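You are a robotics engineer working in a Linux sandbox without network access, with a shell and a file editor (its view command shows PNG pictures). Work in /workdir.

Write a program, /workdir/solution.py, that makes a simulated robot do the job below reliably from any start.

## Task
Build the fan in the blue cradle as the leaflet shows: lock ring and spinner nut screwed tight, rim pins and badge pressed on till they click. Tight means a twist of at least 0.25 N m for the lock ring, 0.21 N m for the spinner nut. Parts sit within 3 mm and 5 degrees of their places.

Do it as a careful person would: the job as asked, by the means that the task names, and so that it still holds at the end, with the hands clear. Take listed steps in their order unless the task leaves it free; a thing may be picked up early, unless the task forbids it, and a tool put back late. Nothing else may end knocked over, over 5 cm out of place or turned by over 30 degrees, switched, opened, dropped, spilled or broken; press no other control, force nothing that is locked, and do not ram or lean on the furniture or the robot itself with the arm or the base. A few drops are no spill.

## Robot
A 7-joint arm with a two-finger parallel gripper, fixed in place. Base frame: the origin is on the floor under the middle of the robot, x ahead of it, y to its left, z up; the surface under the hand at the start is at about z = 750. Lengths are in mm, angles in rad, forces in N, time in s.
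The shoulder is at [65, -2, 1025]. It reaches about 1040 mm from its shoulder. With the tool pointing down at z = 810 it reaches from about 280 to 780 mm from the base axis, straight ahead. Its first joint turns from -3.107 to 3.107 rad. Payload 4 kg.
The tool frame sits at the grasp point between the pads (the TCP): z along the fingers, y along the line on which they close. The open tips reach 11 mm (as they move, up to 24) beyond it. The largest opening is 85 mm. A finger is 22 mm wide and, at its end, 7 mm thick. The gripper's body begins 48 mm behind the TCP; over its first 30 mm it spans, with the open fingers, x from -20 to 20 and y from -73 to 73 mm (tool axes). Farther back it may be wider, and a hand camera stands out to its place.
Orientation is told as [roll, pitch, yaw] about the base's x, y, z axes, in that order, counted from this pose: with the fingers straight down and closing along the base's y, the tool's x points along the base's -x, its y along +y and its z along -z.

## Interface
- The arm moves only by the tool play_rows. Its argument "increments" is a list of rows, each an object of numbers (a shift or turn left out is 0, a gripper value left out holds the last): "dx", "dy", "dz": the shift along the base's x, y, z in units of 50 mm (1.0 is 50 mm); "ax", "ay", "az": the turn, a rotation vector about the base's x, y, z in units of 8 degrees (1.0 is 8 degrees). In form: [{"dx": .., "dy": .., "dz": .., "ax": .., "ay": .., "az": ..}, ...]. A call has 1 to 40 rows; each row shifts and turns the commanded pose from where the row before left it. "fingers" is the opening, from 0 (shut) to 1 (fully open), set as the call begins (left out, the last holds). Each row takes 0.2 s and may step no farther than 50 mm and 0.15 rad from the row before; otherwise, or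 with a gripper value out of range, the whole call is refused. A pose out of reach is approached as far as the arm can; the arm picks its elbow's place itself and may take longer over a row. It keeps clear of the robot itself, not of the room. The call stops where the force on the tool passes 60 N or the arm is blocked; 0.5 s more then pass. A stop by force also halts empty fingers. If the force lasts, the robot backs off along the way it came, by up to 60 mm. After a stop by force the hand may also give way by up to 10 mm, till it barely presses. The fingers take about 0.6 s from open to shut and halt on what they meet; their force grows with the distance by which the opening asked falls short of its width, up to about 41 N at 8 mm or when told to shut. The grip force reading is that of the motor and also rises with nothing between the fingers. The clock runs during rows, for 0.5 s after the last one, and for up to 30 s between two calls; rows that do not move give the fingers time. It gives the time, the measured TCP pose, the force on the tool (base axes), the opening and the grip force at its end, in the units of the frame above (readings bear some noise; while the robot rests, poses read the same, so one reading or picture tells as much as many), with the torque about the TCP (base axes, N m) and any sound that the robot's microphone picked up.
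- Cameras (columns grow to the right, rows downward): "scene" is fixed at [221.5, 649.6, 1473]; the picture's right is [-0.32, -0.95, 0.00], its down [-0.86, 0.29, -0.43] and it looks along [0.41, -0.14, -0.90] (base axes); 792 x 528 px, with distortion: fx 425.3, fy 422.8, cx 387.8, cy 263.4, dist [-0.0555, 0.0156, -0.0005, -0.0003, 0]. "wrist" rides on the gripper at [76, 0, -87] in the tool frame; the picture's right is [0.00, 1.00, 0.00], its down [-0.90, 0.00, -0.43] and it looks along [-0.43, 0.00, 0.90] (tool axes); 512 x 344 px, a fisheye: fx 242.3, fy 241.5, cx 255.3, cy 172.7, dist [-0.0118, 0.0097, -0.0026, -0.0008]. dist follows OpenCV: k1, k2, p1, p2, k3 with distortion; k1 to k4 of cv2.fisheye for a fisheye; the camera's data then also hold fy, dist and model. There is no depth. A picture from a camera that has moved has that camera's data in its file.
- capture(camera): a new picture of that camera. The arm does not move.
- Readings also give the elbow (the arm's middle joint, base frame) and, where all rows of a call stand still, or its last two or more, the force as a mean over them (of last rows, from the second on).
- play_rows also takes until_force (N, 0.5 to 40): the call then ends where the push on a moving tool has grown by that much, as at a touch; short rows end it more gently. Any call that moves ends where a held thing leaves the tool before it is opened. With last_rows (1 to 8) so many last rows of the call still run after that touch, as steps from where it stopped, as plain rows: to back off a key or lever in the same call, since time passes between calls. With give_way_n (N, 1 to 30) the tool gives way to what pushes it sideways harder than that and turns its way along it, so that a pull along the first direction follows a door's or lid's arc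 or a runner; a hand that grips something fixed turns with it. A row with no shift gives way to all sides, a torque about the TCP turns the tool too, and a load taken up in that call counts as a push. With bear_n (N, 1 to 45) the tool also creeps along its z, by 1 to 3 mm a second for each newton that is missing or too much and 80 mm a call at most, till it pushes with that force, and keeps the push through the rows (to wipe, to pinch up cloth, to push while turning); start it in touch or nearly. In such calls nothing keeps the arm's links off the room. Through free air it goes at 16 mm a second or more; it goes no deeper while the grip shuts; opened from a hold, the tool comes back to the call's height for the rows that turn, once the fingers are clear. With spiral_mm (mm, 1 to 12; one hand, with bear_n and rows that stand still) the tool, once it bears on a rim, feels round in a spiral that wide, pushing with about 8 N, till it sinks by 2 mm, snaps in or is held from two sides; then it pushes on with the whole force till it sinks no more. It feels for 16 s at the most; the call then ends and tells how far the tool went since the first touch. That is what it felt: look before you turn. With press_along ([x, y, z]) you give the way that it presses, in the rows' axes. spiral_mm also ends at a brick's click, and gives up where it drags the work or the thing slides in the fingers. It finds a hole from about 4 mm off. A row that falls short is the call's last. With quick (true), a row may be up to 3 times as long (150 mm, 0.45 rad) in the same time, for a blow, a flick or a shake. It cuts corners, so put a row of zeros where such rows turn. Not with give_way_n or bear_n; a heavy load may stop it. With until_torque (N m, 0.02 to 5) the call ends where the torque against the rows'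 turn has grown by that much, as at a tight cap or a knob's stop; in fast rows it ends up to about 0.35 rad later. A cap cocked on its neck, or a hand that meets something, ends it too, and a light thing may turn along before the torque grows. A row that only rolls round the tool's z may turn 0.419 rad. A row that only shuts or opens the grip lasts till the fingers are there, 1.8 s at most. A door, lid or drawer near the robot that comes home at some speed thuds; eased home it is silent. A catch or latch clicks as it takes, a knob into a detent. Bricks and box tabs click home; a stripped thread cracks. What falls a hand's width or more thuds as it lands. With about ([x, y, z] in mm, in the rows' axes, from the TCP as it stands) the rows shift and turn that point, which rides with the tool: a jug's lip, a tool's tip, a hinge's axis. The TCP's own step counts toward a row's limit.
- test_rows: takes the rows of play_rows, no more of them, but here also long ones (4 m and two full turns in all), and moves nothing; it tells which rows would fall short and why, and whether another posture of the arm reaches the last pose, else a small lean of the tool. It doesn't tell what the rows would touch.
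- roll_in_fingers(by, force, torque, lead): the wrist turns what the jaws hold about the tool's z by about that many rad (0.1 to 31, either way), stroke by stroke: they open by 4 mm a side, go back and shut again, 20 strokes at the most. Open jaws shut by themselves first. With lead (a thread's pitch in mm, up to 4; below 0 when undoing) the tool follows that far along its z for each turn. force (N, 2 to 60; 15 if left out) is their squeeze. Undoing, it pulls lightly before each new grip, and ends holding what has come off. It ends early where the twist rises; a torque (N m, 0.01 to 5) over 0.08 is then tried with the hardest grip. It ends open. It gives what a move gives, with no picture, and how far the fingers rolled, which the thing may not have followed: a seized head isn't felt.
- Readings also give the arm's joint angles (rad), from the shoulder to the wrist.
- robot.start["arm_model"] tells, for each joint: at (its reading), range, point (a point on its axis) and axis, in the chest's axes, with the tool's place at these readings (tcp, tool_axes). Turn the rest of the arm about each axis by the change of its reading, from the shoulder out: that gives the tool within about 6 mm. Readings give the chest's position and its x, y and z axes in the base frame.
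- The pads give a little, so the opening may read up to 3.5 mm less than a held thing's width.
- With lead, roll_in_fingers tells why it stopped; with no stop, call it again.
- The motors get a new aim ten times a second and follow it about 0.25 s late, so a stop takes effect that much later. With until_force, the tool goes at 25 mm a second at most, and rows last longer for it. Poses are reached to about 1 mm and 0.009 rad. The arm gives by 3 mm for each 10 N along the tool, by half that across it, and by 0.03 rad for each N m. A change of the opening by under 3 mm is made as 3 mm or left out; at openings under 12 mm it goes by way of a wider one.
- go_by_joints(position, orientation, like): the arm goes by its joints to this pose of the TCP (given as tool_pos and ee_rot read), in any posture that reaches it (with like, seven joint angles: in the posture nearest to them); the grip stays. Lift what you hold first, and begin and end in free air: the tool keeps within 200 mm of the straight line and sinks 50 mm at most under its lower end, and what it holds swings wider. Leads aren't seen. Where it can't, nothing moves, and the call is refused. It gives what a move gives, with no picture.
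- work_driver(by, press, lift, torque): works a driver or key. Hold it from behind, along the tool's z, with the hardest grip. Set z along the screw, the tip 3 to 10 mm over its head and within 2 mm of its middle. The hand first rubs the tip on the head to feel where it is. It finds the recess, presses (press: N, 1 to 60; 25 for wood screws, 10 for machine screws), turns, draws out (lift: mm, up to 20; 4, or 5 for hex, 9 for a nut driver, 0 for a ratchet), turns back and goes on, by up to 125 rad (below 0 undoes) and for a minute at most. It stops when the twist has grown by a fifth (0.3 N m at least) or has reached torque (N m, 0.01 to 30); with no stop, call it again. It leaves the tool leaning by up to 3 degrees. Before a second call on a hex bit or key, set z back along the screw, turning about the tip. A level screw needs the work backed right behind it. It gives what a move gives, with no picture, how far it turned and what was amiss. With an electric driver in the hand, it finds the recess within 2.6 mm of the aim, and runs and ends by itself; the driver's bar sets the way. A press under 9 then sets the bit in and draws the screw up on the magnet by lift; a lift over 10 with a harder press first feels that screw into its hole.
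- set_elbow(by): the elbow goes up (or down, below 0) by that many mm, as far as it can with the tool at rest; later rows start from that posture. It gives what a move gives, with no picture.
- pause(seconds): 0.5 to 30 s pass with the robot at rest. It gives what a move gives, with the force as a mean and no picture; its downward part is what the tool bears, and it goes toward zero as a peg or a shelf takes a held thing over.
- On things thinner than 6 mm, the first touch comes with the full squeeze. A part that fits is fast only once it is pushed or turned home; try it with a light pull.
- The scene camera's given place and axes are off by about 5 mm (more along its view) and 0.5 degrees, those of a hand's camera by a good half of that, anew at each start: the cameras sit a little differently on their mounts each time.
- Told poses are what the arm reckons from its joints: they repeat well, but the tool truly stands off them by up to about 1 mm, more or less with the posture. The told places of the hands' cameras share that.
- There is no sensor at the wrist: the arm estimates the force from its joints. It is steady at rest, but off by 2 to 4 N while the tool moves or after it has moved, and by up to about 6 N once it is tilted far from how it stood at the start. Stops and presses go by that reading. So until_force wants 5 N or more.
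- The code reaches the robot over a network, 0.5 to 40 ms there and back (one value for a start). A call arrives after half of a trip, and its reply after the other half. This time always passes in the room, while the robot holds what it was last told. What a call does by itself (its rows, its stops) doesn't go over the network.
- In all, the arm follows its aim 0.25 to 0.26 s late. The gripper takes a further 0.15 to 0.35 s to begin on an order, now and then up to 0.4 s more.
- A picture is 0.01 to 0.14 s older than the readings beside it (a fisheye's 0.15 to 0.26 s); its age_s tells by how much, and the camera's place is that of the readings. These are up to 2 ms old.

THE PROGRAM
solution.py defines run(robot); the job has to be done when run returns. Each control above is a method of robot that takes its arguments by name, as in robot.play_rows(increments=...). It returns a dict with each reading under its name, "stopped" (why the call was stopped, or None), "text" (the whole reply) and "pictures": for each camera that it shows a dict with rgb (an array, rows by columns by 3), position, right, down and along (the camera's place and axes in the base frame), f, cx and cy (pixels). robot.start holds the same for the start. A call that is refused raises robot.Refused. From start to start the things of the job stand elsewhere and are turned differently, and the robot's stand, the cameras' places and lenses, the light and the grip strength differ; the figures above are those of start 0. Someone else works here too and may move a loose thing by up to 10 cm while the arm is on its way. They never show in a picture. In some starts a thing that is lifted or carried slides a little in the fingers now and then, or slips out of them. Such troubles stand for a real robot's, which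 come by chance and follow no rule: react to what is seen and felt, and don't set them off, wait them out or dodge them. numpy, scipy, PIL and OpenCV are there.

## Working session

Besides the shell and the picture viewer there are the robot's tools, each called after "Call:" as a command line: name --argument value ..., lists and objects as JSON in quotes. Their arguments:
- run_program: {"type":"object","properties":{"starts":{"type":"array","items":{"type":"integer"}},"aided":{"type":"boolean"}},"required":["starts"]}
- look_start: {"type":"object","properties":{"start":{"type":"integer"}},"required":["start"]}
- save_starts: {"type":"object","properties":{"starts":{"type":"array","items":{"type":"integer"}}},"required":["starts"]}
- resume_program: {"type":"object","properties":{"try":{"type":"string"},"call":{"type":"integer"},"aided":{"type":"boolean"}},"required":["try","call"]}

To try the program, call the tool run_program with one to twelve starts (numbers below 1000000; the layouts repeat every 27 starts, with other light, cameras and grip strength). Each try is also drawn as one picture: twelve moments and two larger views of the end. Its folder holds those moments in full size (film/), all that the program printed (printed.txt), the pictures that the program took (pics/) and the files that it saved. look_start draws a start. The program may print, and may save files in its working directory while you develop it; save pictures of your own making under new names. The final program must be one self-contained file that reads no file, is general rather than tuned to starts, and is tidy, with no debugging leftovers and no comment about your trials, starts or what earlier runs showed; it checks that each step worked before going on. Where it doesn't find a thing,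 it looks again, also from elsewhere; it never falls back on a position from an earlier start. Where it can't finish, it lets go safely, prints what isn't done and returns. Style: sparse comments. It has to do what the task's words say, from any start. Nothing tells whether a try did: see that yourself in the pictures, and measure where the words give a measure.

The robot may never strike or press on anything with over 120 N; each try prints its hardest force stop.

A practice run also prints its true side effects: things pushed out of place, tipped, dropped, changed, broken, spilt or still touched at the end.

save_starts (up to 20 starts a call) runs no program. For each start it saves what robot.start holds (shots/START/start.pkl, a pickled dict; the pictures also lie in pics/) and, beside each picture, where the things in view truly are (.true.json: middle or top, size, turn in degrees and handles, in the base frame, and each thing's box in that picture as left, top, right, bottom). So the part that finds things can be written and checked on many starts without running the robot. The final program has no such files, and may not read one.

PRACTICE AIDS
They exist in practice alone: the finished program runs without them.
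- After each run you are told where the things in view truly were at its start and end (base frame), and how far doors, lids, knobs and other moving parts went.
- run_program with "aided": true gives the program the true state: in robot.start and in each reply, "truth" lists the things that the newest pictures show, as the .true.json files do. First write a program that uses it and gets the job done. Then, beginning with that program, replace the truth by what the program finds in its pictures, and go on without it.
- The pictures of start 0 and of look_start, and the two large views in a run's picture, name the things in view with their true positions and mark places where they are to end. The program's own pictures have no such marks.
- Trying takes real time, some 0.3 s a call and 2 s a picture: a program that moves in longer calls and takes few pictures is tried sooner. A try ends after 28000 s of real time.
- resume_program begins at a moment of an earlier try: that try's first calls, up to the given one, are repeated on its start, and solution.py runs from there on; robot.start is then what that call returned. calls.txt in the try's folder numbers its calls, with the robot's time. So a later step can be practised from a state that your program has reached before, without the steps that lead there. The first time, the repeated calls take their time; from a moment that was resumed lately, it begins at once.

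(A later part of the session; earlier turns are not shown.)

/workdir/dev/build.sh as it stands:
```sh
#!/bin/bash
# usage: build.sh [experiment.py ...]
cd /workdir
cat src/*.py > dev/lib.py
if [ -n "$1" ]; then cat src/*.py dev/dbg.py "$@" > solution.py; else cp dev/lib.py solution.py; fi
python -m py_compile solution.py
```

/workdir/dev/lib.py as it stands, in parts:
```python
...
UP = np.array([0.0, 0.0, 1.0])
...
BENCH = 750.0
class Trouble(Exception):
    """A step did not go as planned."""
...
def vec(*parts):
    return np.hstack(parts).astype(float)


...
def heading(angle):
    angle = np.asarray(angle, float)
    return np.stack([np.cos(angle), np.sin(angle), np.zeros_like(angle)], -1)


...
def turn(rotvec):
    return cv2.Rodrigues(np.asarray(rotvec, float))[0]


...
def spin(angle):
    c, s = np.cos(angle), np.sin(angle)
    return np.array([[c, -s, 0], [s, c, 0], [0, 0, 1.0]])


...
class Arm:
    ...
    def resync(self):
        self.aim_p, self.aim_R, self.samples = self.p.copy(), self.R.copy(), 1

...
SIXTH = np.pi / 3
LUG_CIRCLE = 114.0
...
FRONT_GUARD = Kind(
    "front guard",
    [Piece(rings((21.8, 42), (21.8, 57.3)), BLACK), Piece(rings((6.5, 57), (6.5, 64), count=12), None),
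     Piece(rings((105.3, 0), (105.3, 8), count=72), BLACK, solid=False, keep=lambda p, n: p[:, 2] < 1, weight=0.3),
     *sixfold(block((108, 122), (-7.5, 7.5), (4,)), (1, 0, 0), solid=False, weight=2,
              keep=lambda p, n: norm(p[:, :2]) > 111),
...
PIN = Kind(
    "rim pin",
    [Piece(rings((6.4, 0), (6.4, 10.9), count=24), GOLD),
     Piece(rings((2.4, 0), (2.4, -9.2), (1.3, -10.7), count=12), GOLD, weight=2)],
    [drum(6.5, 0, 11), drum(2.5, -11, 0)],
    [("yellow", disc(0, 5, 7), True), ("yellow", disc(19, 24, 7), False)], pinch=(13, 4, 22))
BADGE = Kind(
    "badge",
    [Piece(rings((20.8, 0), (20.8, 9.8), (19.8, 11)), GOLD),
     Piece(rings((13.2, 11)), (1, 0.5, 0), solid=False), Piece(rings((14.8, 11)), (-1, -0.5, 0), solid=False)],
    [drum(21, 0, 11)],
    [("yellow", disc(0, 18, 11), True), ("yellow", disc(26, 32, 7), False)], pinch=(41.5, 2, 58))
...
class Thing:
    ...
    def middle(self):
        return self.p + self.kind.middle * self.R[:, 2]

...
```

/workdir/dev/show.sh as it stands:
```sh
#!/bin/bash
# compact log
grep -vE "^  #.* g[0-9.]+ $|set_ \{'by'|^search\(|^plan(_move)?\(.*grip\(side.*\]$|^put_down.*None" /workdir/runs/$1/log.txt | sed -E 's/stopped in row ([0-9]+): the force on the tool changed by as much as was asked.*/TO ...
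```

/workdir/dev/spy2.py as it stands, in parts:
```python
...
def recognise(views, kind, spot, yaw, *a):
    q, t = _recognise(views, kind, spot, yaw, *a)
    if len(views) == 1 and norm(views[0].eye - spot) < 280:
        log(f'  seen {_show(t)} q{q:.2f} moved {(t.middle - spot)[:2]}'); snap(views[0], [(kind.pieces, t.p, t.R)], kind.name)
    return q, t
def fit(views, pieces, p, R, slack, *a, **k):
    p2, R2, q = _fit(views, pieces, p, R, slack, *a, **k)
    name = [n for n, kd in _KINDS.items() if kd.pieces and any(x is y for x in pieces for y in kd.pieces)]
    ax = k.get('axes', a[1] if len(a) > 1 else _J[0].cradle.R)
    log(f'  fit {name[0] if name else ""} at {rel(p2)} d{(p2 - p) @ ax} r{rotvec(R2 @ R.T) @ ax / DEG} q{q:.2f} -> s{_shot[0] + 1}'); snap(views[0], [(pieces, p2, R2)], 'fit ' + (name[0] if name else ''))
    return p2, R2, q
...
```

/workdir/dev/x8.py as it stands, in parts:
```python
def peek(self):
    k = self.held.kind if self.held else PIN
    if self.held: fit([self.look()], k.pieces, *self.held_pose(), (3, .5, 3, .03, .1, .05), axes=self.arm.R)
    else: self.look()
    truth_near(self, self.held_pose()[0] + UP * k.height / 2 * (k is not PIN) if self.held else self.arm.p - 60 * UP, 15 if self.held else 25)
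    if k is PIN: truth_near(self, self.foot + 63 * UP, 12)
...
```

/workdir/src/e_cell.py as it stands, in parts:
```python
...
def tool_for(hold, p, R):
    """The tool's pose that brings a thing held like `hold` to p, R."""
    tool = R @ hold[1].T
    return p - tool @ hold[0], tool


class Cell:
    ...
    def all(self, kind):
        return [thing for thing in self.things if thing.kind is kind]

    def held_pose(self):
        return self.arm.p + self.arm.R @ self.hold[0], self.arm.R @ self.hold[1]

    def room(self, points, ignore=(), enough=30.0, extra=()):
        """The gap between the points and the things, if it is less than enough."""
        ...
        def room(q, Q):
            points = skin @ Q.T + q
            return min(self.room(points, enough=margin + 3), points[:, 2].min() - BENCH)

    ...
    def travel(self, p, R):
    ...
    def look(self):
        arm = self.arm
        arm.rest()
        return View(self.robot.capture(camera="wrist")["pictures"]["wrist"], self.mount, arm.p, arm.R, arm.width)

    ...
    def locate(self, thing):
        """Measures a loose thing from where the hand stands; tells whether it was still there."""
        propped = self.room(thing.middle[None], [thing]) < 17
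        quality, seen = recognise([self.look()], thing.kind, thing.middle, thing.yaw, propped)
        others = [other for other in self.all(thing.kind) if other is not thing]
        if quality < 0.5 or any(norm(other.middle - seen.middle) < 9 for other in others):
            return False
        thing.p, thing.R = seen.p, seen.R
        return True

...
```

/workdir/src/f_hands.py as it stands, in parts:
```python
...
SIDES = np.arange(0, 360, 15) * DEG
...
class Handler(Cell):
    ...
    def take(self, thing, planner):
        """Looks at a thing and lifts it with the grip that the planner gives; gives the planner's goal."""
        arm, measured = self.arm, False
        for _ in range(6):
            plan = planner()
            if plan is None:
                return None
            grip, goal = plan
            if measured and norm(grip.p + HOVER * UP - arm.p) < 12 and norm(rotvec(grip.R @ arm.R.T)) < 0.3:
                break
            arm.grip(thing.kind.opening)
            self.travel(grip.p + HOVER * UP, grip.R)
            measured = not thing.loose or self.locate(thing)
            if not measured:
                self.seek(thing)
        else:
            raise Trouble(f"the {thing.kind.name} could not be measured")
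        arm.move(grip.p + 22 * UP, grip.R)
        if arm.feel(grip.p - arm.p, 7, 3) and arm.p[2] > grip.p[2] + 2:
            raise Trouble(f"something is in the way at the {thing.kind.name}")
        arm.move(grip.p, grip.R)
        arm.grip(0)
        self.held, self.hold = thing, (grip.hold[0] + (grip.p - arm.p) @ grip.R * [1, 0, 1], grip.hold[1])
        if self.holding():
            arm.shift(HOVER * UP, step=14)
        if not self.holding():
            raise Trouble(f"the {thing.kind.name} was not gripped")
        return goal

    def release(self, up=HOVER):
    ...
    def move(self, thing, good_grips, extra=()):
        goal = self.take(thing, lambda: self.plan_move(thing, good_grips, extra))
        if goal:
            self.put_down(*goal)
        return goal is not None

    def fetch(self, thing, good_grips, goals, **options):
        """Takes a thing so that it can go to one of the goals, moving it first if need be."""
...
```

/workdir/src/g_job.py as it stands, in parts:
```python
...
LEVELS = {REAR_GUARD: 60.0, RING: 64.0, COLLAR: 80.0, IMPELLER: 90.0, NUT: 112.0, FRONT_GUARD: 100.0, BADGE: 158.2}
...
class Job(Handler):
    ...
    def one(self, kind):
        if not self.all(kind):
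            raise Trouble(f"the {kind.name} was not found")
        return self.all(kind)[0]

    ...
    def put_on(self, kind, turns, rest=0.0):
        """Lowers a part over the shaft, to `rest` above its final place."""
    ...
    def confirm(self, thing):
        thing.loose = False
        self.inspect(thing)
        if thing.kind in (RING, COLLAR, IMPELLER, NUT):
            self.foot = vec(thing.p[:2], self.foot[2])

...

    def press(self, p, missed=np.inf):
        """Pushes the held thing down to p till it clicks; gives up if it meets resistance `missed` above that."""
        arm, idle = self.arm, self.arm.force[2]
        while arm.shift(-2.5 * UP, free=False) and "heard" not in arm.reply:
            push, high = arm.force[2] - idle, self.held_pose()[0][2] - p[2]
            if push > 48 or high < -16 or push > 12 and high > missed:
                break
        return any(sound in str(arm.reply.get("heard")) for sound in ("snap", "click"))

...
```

View /tmp/m.png

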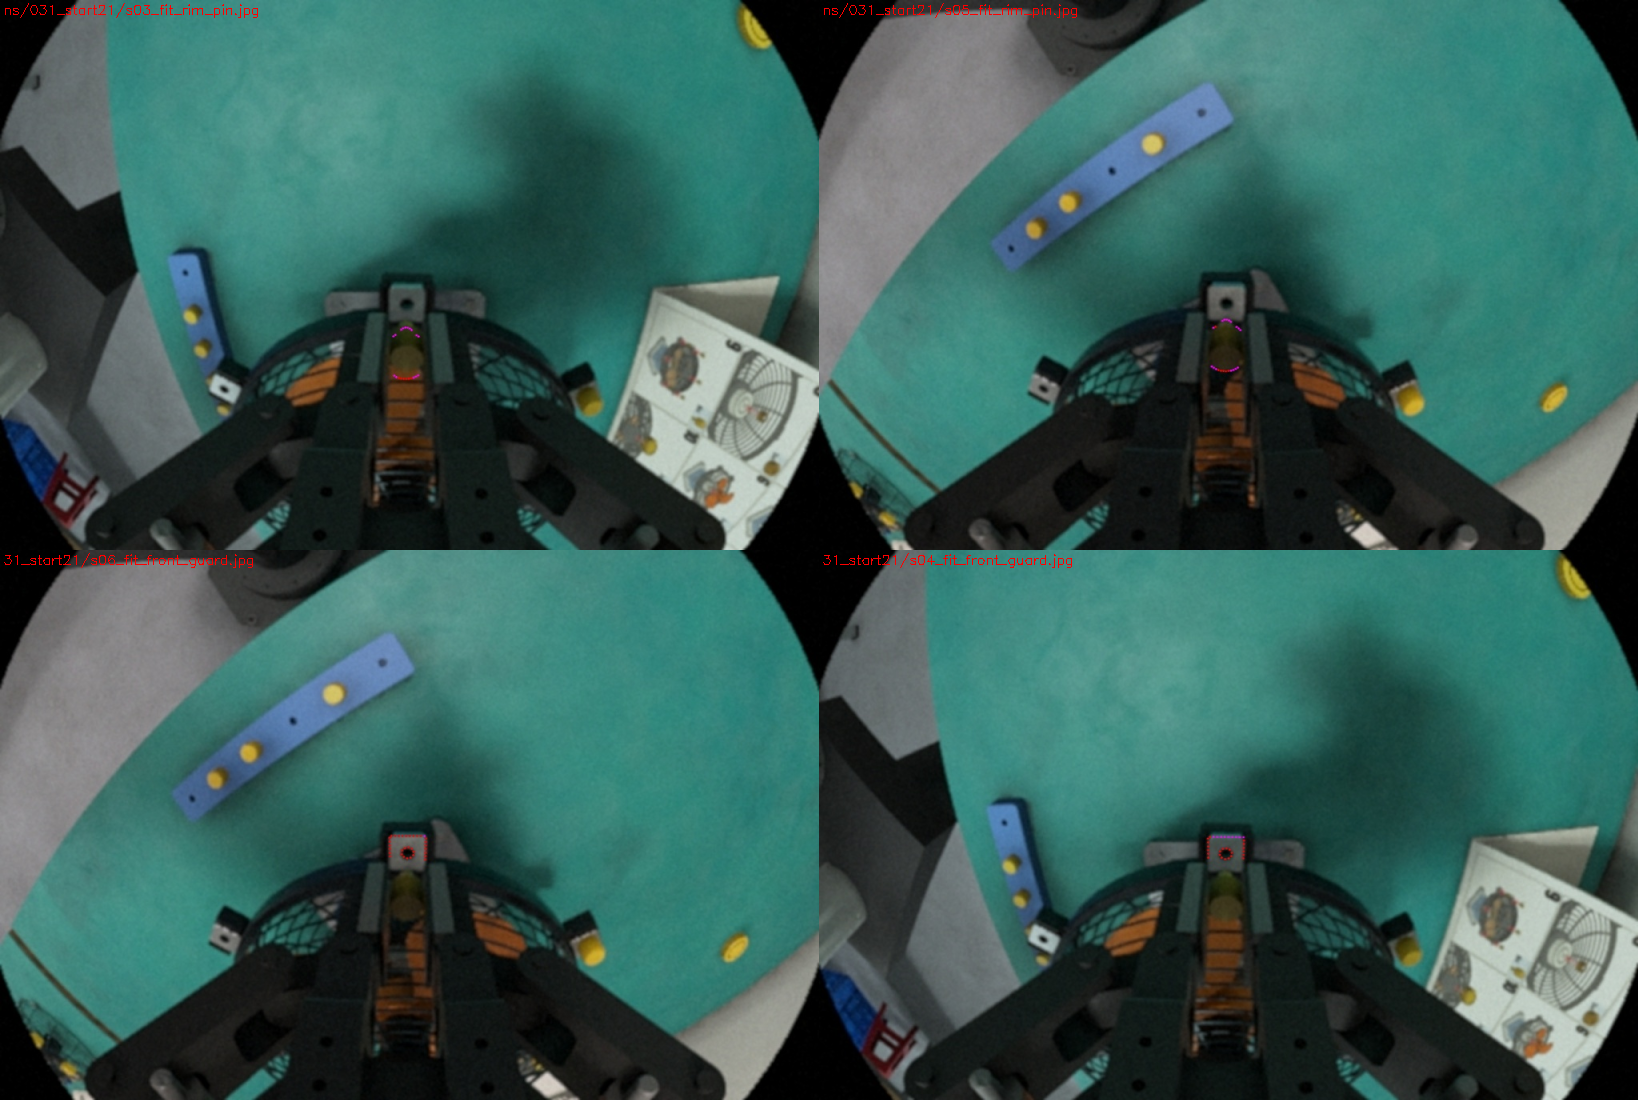

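View /workdir/runs/031_start21/film.png

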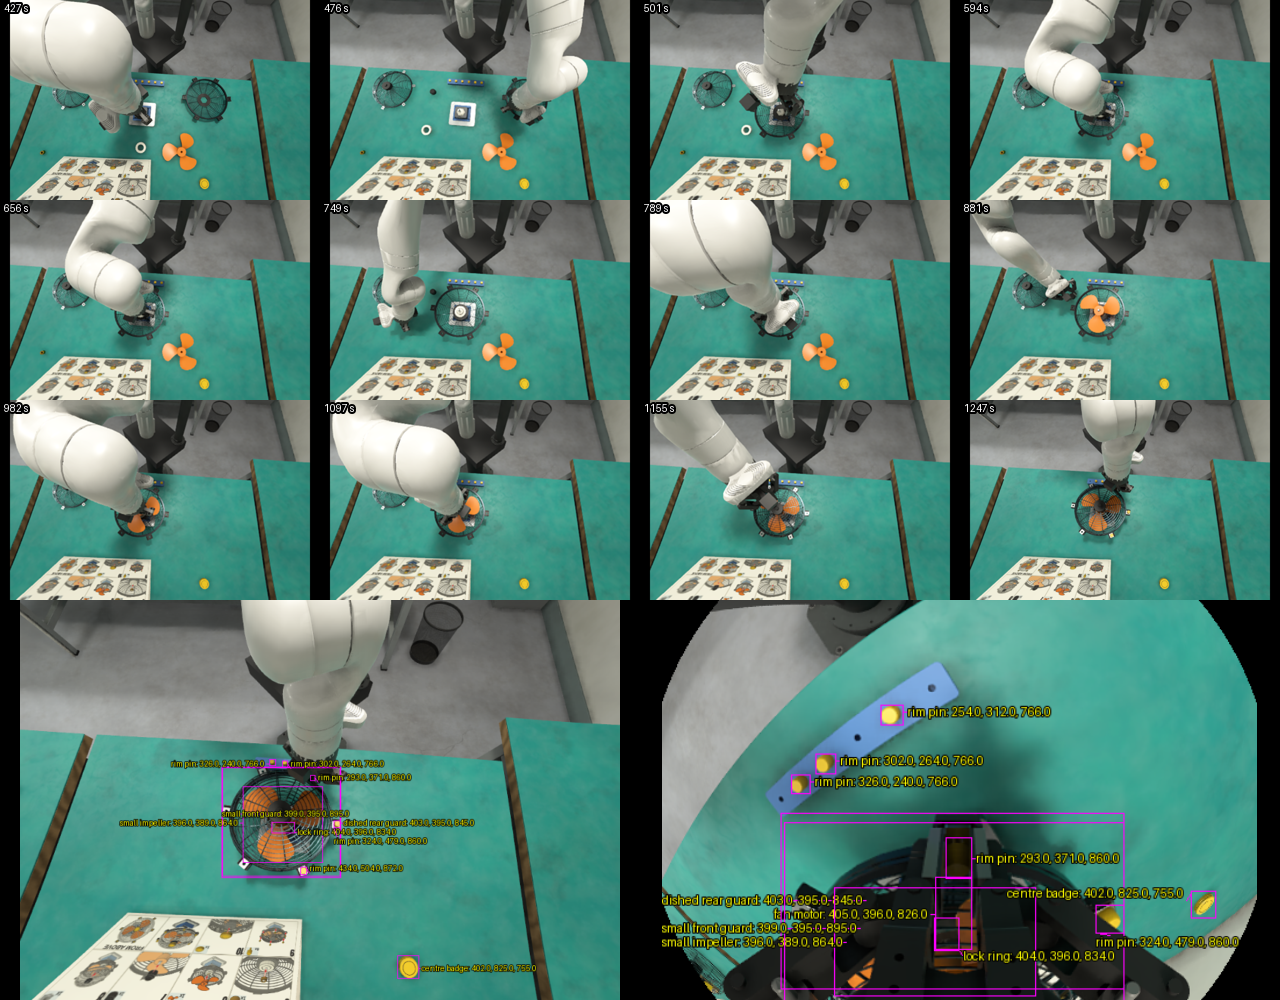

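```bash
cd /workdir && python - <<'E'
s=open('src/g_job.py').read()
a=s.index('    def press(')
s=s[:a]+'''    def press(self, p, R, missed=np.inf):
        """Pushes the held thing home till it clicks; gives up on resistance `missed` above its place.

        A push on the rim tips the fan in its cradle, so the hand follows to keep the push straight.
        """
        arm, idle, aim = self.arm, self.arm.force, self.arm.aim_p + self.arm.aim_R @ self.hold[0]
        outward = vec((p - self.foot)[:2], 0) / LUG_CIRCLE
        while "heard" not in arm.reply:
            off, force = self.held_pose()[0] - p, arm.force - idle
            tipped = np.clip(off @ outward / LEVELS[FRONT_GUARD], 0, 0.11)
            tilt = turn(tipped * np.cross(UP, outward))
            push, high = force @ tilt[:, 2], off[2] + 89 * tipped
            aim = aim - 2.2 * tilt[:, 2] + 0.3 * (force - push * tilt[:, 2]) * (push > 3)
            if push > 46 or high < -8 or push > 15 and high > missed:
                break
            if not arm.move(*tool_for(self.hold, aim, tilt @ R), free=False):
                break
        return any(sound in str(arm.reply.get("heard")) for sound in ("snap", "click"))

    def fit_pin(self, lug):
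        arm, guard = self.arm, self.one(FRONT_GUARD)
        pin = [pin for pin in self.all(PIN) if not pin.loose and pin.p[2] < BENCH + 30][0]
        hole = guard.p + guard.R @ vec(LUG_CIRCLE * heading(lug * SIXTH)[:2], 4)
        p, R = self.fetch(pin, grips, [(hole, spin(guard.yaw + lug * SIXTH + a)) for a in SIDES[::3]])
        self.travel(*tool_for(self.hold, p + 28 * UP, R))
        view = self.look()
        fit([view], PIN.pieces, *self.held_pose(), (1, 0.2, 0.5, 0.01, 0.01, 0), axes=arm.R)
        seen, _, quality = fit([view], FRONT_GUARD.pieces[3 + lug::6], guard.p, guard.R, (2, 2, 0.4, 0, 0, 0), (5, 3, 2, 2))
        p = p + seen - guard.p
        arm.move(*tool_for(self.hold, p + 14 * UP, R), step=8)
        if not self.press(p, R, 8):
            raise Trouble("the pin did not click")
        arm.move(*tool_for(self.hold, p - 1.5 * UP, R), step=5, free=False)
        self.release()
        self.peek()

    def fit_badge(self):
        badge = self.put_on(BADGE, SIDES[::2], 1.0)
        if not self.press(self.foot + LEVELS[BADGE] * UP, self.arm.aim_R @ self.hold[1]):
            raise Trouble("the badge did not click")
        self.arm.resync()
        self.release()
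        self.confirm(badge)
'''
open('src/g_job.py','w').write(s)
s=open('src/e_cell.py').read()
s=s.replace('''        propped = self.room(thing.middle[None], [thing]) < 17
        quality, seen = recognise([self.look()], thing.kind, thing.middle, thing.yaw, propped)
''','''        if not thing.loose:
            p, _, quality = fit([self.look()], PIN.pieces[:1], thing.p, thing.R, (0.7, 0.7, 0.3, 0, 0, 0), (3, 2, 2))
            thing.loose = quality < 0.3
            thing.p = thing.p if thing.loose else p
            return not thing.loose
        propped = self.room(thing.middle[None], [thing]) < 17
        quality, seen = recognise([self.look()], thing.kind, thing.middle, thing.yaw, propped)
''')
open('src/e_cell.py','w').write(s)
s=open('src/f_hands.py').read()
s=s.replace("measured = not thing.loose or self.locate(thing)","measured = self.locate(thing)")
open('src/f_hands.py','w').write(s)
E
dev/build.sh dev/spy2.py dev/x8.py
```

```text
(no output)
```

Call:
resume_program --try "030_start21" --call 566 --aided true

```text
start 21: the program ran to its end; ended at 1438 s after 255 calls; force stops 0; side effects: none; picture: runs/032_start21/film.png
truly, at the start (base frame, mm): fan motor middle [298.0, 346.0, 813.0], turned 19.0 degrees; dished rear guard middle [118.0, 551.0, 772.0], turned -43.0 degrees; shaft collar middle [904.0, 226.0, 755.0], turned 165.0 degrees; small impeller middle [387.0, 646.0, 761.0], turned -51.0 degrees; small front guard middle [617.0, 38.0, 782.0], turned 89.0 degrees; lock ring middle [519.0, 516.0, 757.0], turned 34.0 degrees; spinner nut middle [457.0, 244.0, 761.0], turned 122.0 degrees; centre badge middle [402.0, 825.0, 755.0], turned -35.0 degrees; rim pin middle [562.0, 411.0, 756.0], turned 81.0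 degrees; rim pin middle [469.0, 357.0, 760.0], turned -46.0 degrees; rim pin middle [417.0, 215.0, 756.0], turned -61.0 degrees; rim pin middle [172.0, 354.0, 756.0], turned 83.0 degrees; rim pin middle [259.0, 428.0, 756.0], turned -21.0 degrees; rim pin middle [453.0, 182.0, 756.0], turned -54.0 degrees
truly, at the end (base frame, mm): dished rear guard middle [410.0, 396.0, 842.0], turned -107.0 degrees; small impeller middle [405.0, 390.0, 861.0], turned -90.0 degrees; small front guard middle [410.0, 396.0, 892.0], turned 133.0 degrees; lock ring middle [410.0, 396.0, 831.0], turned 51.0 degrees; centre badge middle [410.0, 396.0, 924.0], turned -65.0 degrees; rim pin middle [443.0, 505.0, 864.0], turned 132.0 degrees; rim pin middle [521.0, 422.0, 864.0], turned 134.0 degrees; rim pin middle [299.0, 370.0, 865.0], turned -33.0 degrees; rim pin middle [488.0, 313.0, 864.0], turned -31.0 degrees; rim pin middle [332.0, 479.0, 864.0], turned 117.0 degrees; rim pin middle [377.0, 287.0, 864.0], turned -46.0 degrees; leaflet middle [738.0, 521.0, 883.0], turned -42.0 degrees
```

```bash
cd /workdir && dev/show.sh 032_start21 | grep -v "TRUTH lock" | tail -70
```

```text
restored fg 566 1153.7 1153.7
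 fit rim pin at [-170.4 -85 15.9] d[-0.37 0.02 -0.05] r[0 0 0.] q1.00 -> s1
 fit rim pin at [100.1 55.3 141.5] d[-0.44 -0.02 -0.06] r[0.03 -0.04 0] q0.59 -> s2
 fit front guard at [0.5 -0.2 109.9] d[-0.01 -0.44 0.04] r[0 0 0.] q1.00 -> s3
 #594 play1 t1185.8 p[449.1, 516.5, 885.8] f[-1.2, 3.4, 17.9] w12.9 g42.8 heard: snap
press([100.3 54.8 113.7] 8) -> True
 TRUTH rim pin [99.7 54.5 114] 133.0 1 [853.0, 875.0]
 TRUTH fan motor [-0 0.1 73] -44.0 0 [760.0, 886.0]
== checkpoint pin0 call 600 t=1191.9
 fit rim pin at [-169.6 85.3 15.9] d[0.44 0.34 -0.06] r[0 0 0.] q1.00 -> s4
 fit rim pin at [2.8 114.2 141.7] d[-0.09 0.02 -0.01] r[-0.02 -0 0] q0.16 -> s5
 fit front guard at [0.5 0.7 109.9] d[-0.02 0.46 0.04] r[0 0 0.] q0.75 -> s6
 #628 play1 t1218.6 p[323.1, 488.5, 886.1] f[-2.0, 3.8, 16.0] w12.3 g43.0 heard: snap
press([2.7 114.7 113.6] 8) -> True
 TRUTH rim pin [2.8 113.2 114] 118.0 1 [853.0, 875.0]
 TRUTH fan motor [-0 0.1 73] -44.0 0 [760.0, 886.0]
== checkpoint pin1 call 634 t=1224.4
 fit rim pin at [-170.4 17.4 15.9] d[-0.44 0.39 -0.08] r[0 0 0.] q1.00 -> s7
 fit rim pin at [-96.4 57.7 141.8] d[-0.79 0.07 -0.11] r[-0.04 -0.04 -0] q0.59 -> s8
 fit front guard at [0.7 0.6 109.9] d[0.19 0.36 0.05] r[0 0 0.] q1.00 -> s9
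 #662 play1 t1249.7 p[285.7, 368.6, 884.8] f[-3.6, 2.4, 17.4] w12.9 g42.5 heard: snap
press([-96.9 59.6 113.8] 8) -> True
 TRUTH rim pin [-96.2 61 115] -33.0 3 [854.0, 877.0]
 TRUTH fan motor [-0 0.1 73] -45.0 0 [760.0, 886.0]
== checkpoint pin2 call 668 t=1255.6
 fit rim pin at [-169.8 -17.3 16] d[0.2 -0.35 -0.05] r[0 0 0.] q1.00 -> s10
 fit rim pin at [-98.6 -54.4 142.2] d[-0.75 -0.02 -0.12] r[0.01 -0.05 -0] q0.53 -> s11
 fit front guard at [-0.9 2.2 109.9] d[-1.42 1.94 0.07] r[0 0 0.] q0.97 -> s12
 #696 play1 t1287.6 p[370.5, 277.5, 886.4] f[-1.6, 0.8, 13.8] w12.9 g42.8 heard: snap
press([-100.8 -52.8 114.1] 8) -> True
 TRUTH rim pin [-100.5 -52.2 114] -46.0 2 [853.0, 876.0]
 TRUTH fan motor [-0 0.1 73] -45.0 0 [760.0, 886.0]
== checkpoint pin3 call 702 t=1293.4
 fit rim pin at [-169.9 51.3 16] d[0.06 0.31 -0.03] r[0 0 0.] q0.84 -> s13
 fit rim pin at [-2.5 -113.2 142.1] d[-0.69 0.04 -0.01] r[-0 -0.13 0] q0.88 -> s14
 fit front guard at [-1.4 0.7 109.9] d[-1.91 0.47 0.05] r[0 0 0.] q0.81 -> s15
 #731 play1 t1332.2 p[496.7, 303.3, 884.9] f[2.6, -1.0, 13.5] w12.3 g42.1 heard: snap
press([-3.7 -113.3 114.2] 8) -> True
 TRUTH rim pin [-3.6 -113.7 114] -32.0 0 [853.0, 875.0]
 TRUTH fan motor [0.7 0.8 73] -45.0 0 [760.0, 886.0]
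== checkpoint pin4 call 737 t=1338.1
 fit rim pin at [-169.7 -51.2 16] d[0.34 -0.23 -0.03] r[0 0 0.] q1.00 -> s16
 fit rim pin at [97.6 -58.1 142] d[-0.75 0.04 -0.12] r[-0.04 -0.03 0] q0.35 -> s17
 fit front guard at [-0.5 -1.3 109.9] d[-1.02 -1.51 0.04] r[0 0 0.] q1.00 -> s18
 #766 play1 t1366.7 p[531.3, 427.0, 885.5] f[0.4, 2.3, 19.4] w12.9 g43.1 heard: snap
press([97 -60.2 114] 8) -> True
 TRUTH rim pin [96.8 -60.1 114] 134.0 1 [853.0, 875.0]
 TRUTH fan motor [-0 0.1 73] -45.0 0 [760.0, 886.0]
== checkpoint pin5 call 772 t=1372.8
plan(badge@[297.9 309.7 0]y0t0 (([0 -0.1 169.2]) ([0 -0.1 169.2]) ([0 -0.1 169.2]) ([0 -0.1 169.2]) ([0 -0.1 169.2]) ([0 -0.1 169.2]) ([0 -0.1 169.2]) ([0 -0.1 169.2]))) -> None
 seen badge@[297.1 308.6 0]y0t0 q1.00 moved [0.26 -1.37]
 #786 play10 {'until_force': 5} t1395.7 p[345.7, 587.6, 777.7] f[-0.9, 3.5, -0.9] w41.7 g42.8 TOUCH@10
 seen badge@[94.8 179.5 0]y-30t0 q0.96 moved [-0.22 -0.5]
 fit badge at [0.7 -0.3 191] d[0.51 0.35 -0.95] r[-0.27 0.19 -0.71] q0.98 -> s21
 TRUTH centre badge [0.7 -0.6 196] -65.0 0 [940.0, 951.0]
lower([0 -0.1 169.2] 4.80) -> True
 #810 play1 t1424.5 p[410.0, 395.7, 941.5] f[-2.1, -0.2, 18.2] w42.0 g42.9 heard: snap
press([0 -0.1 168.2]) -> True
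 fit badge at [0.5 0.3 168.8] d[0.31 0.23 0.96] r[-0.13 0.04 0] q0.89 -> s22
inspect(badge@[0.2 0.1 167.8]y-30t1) -> 0.89
== checkpoint badge call 821 t=1438.1
```

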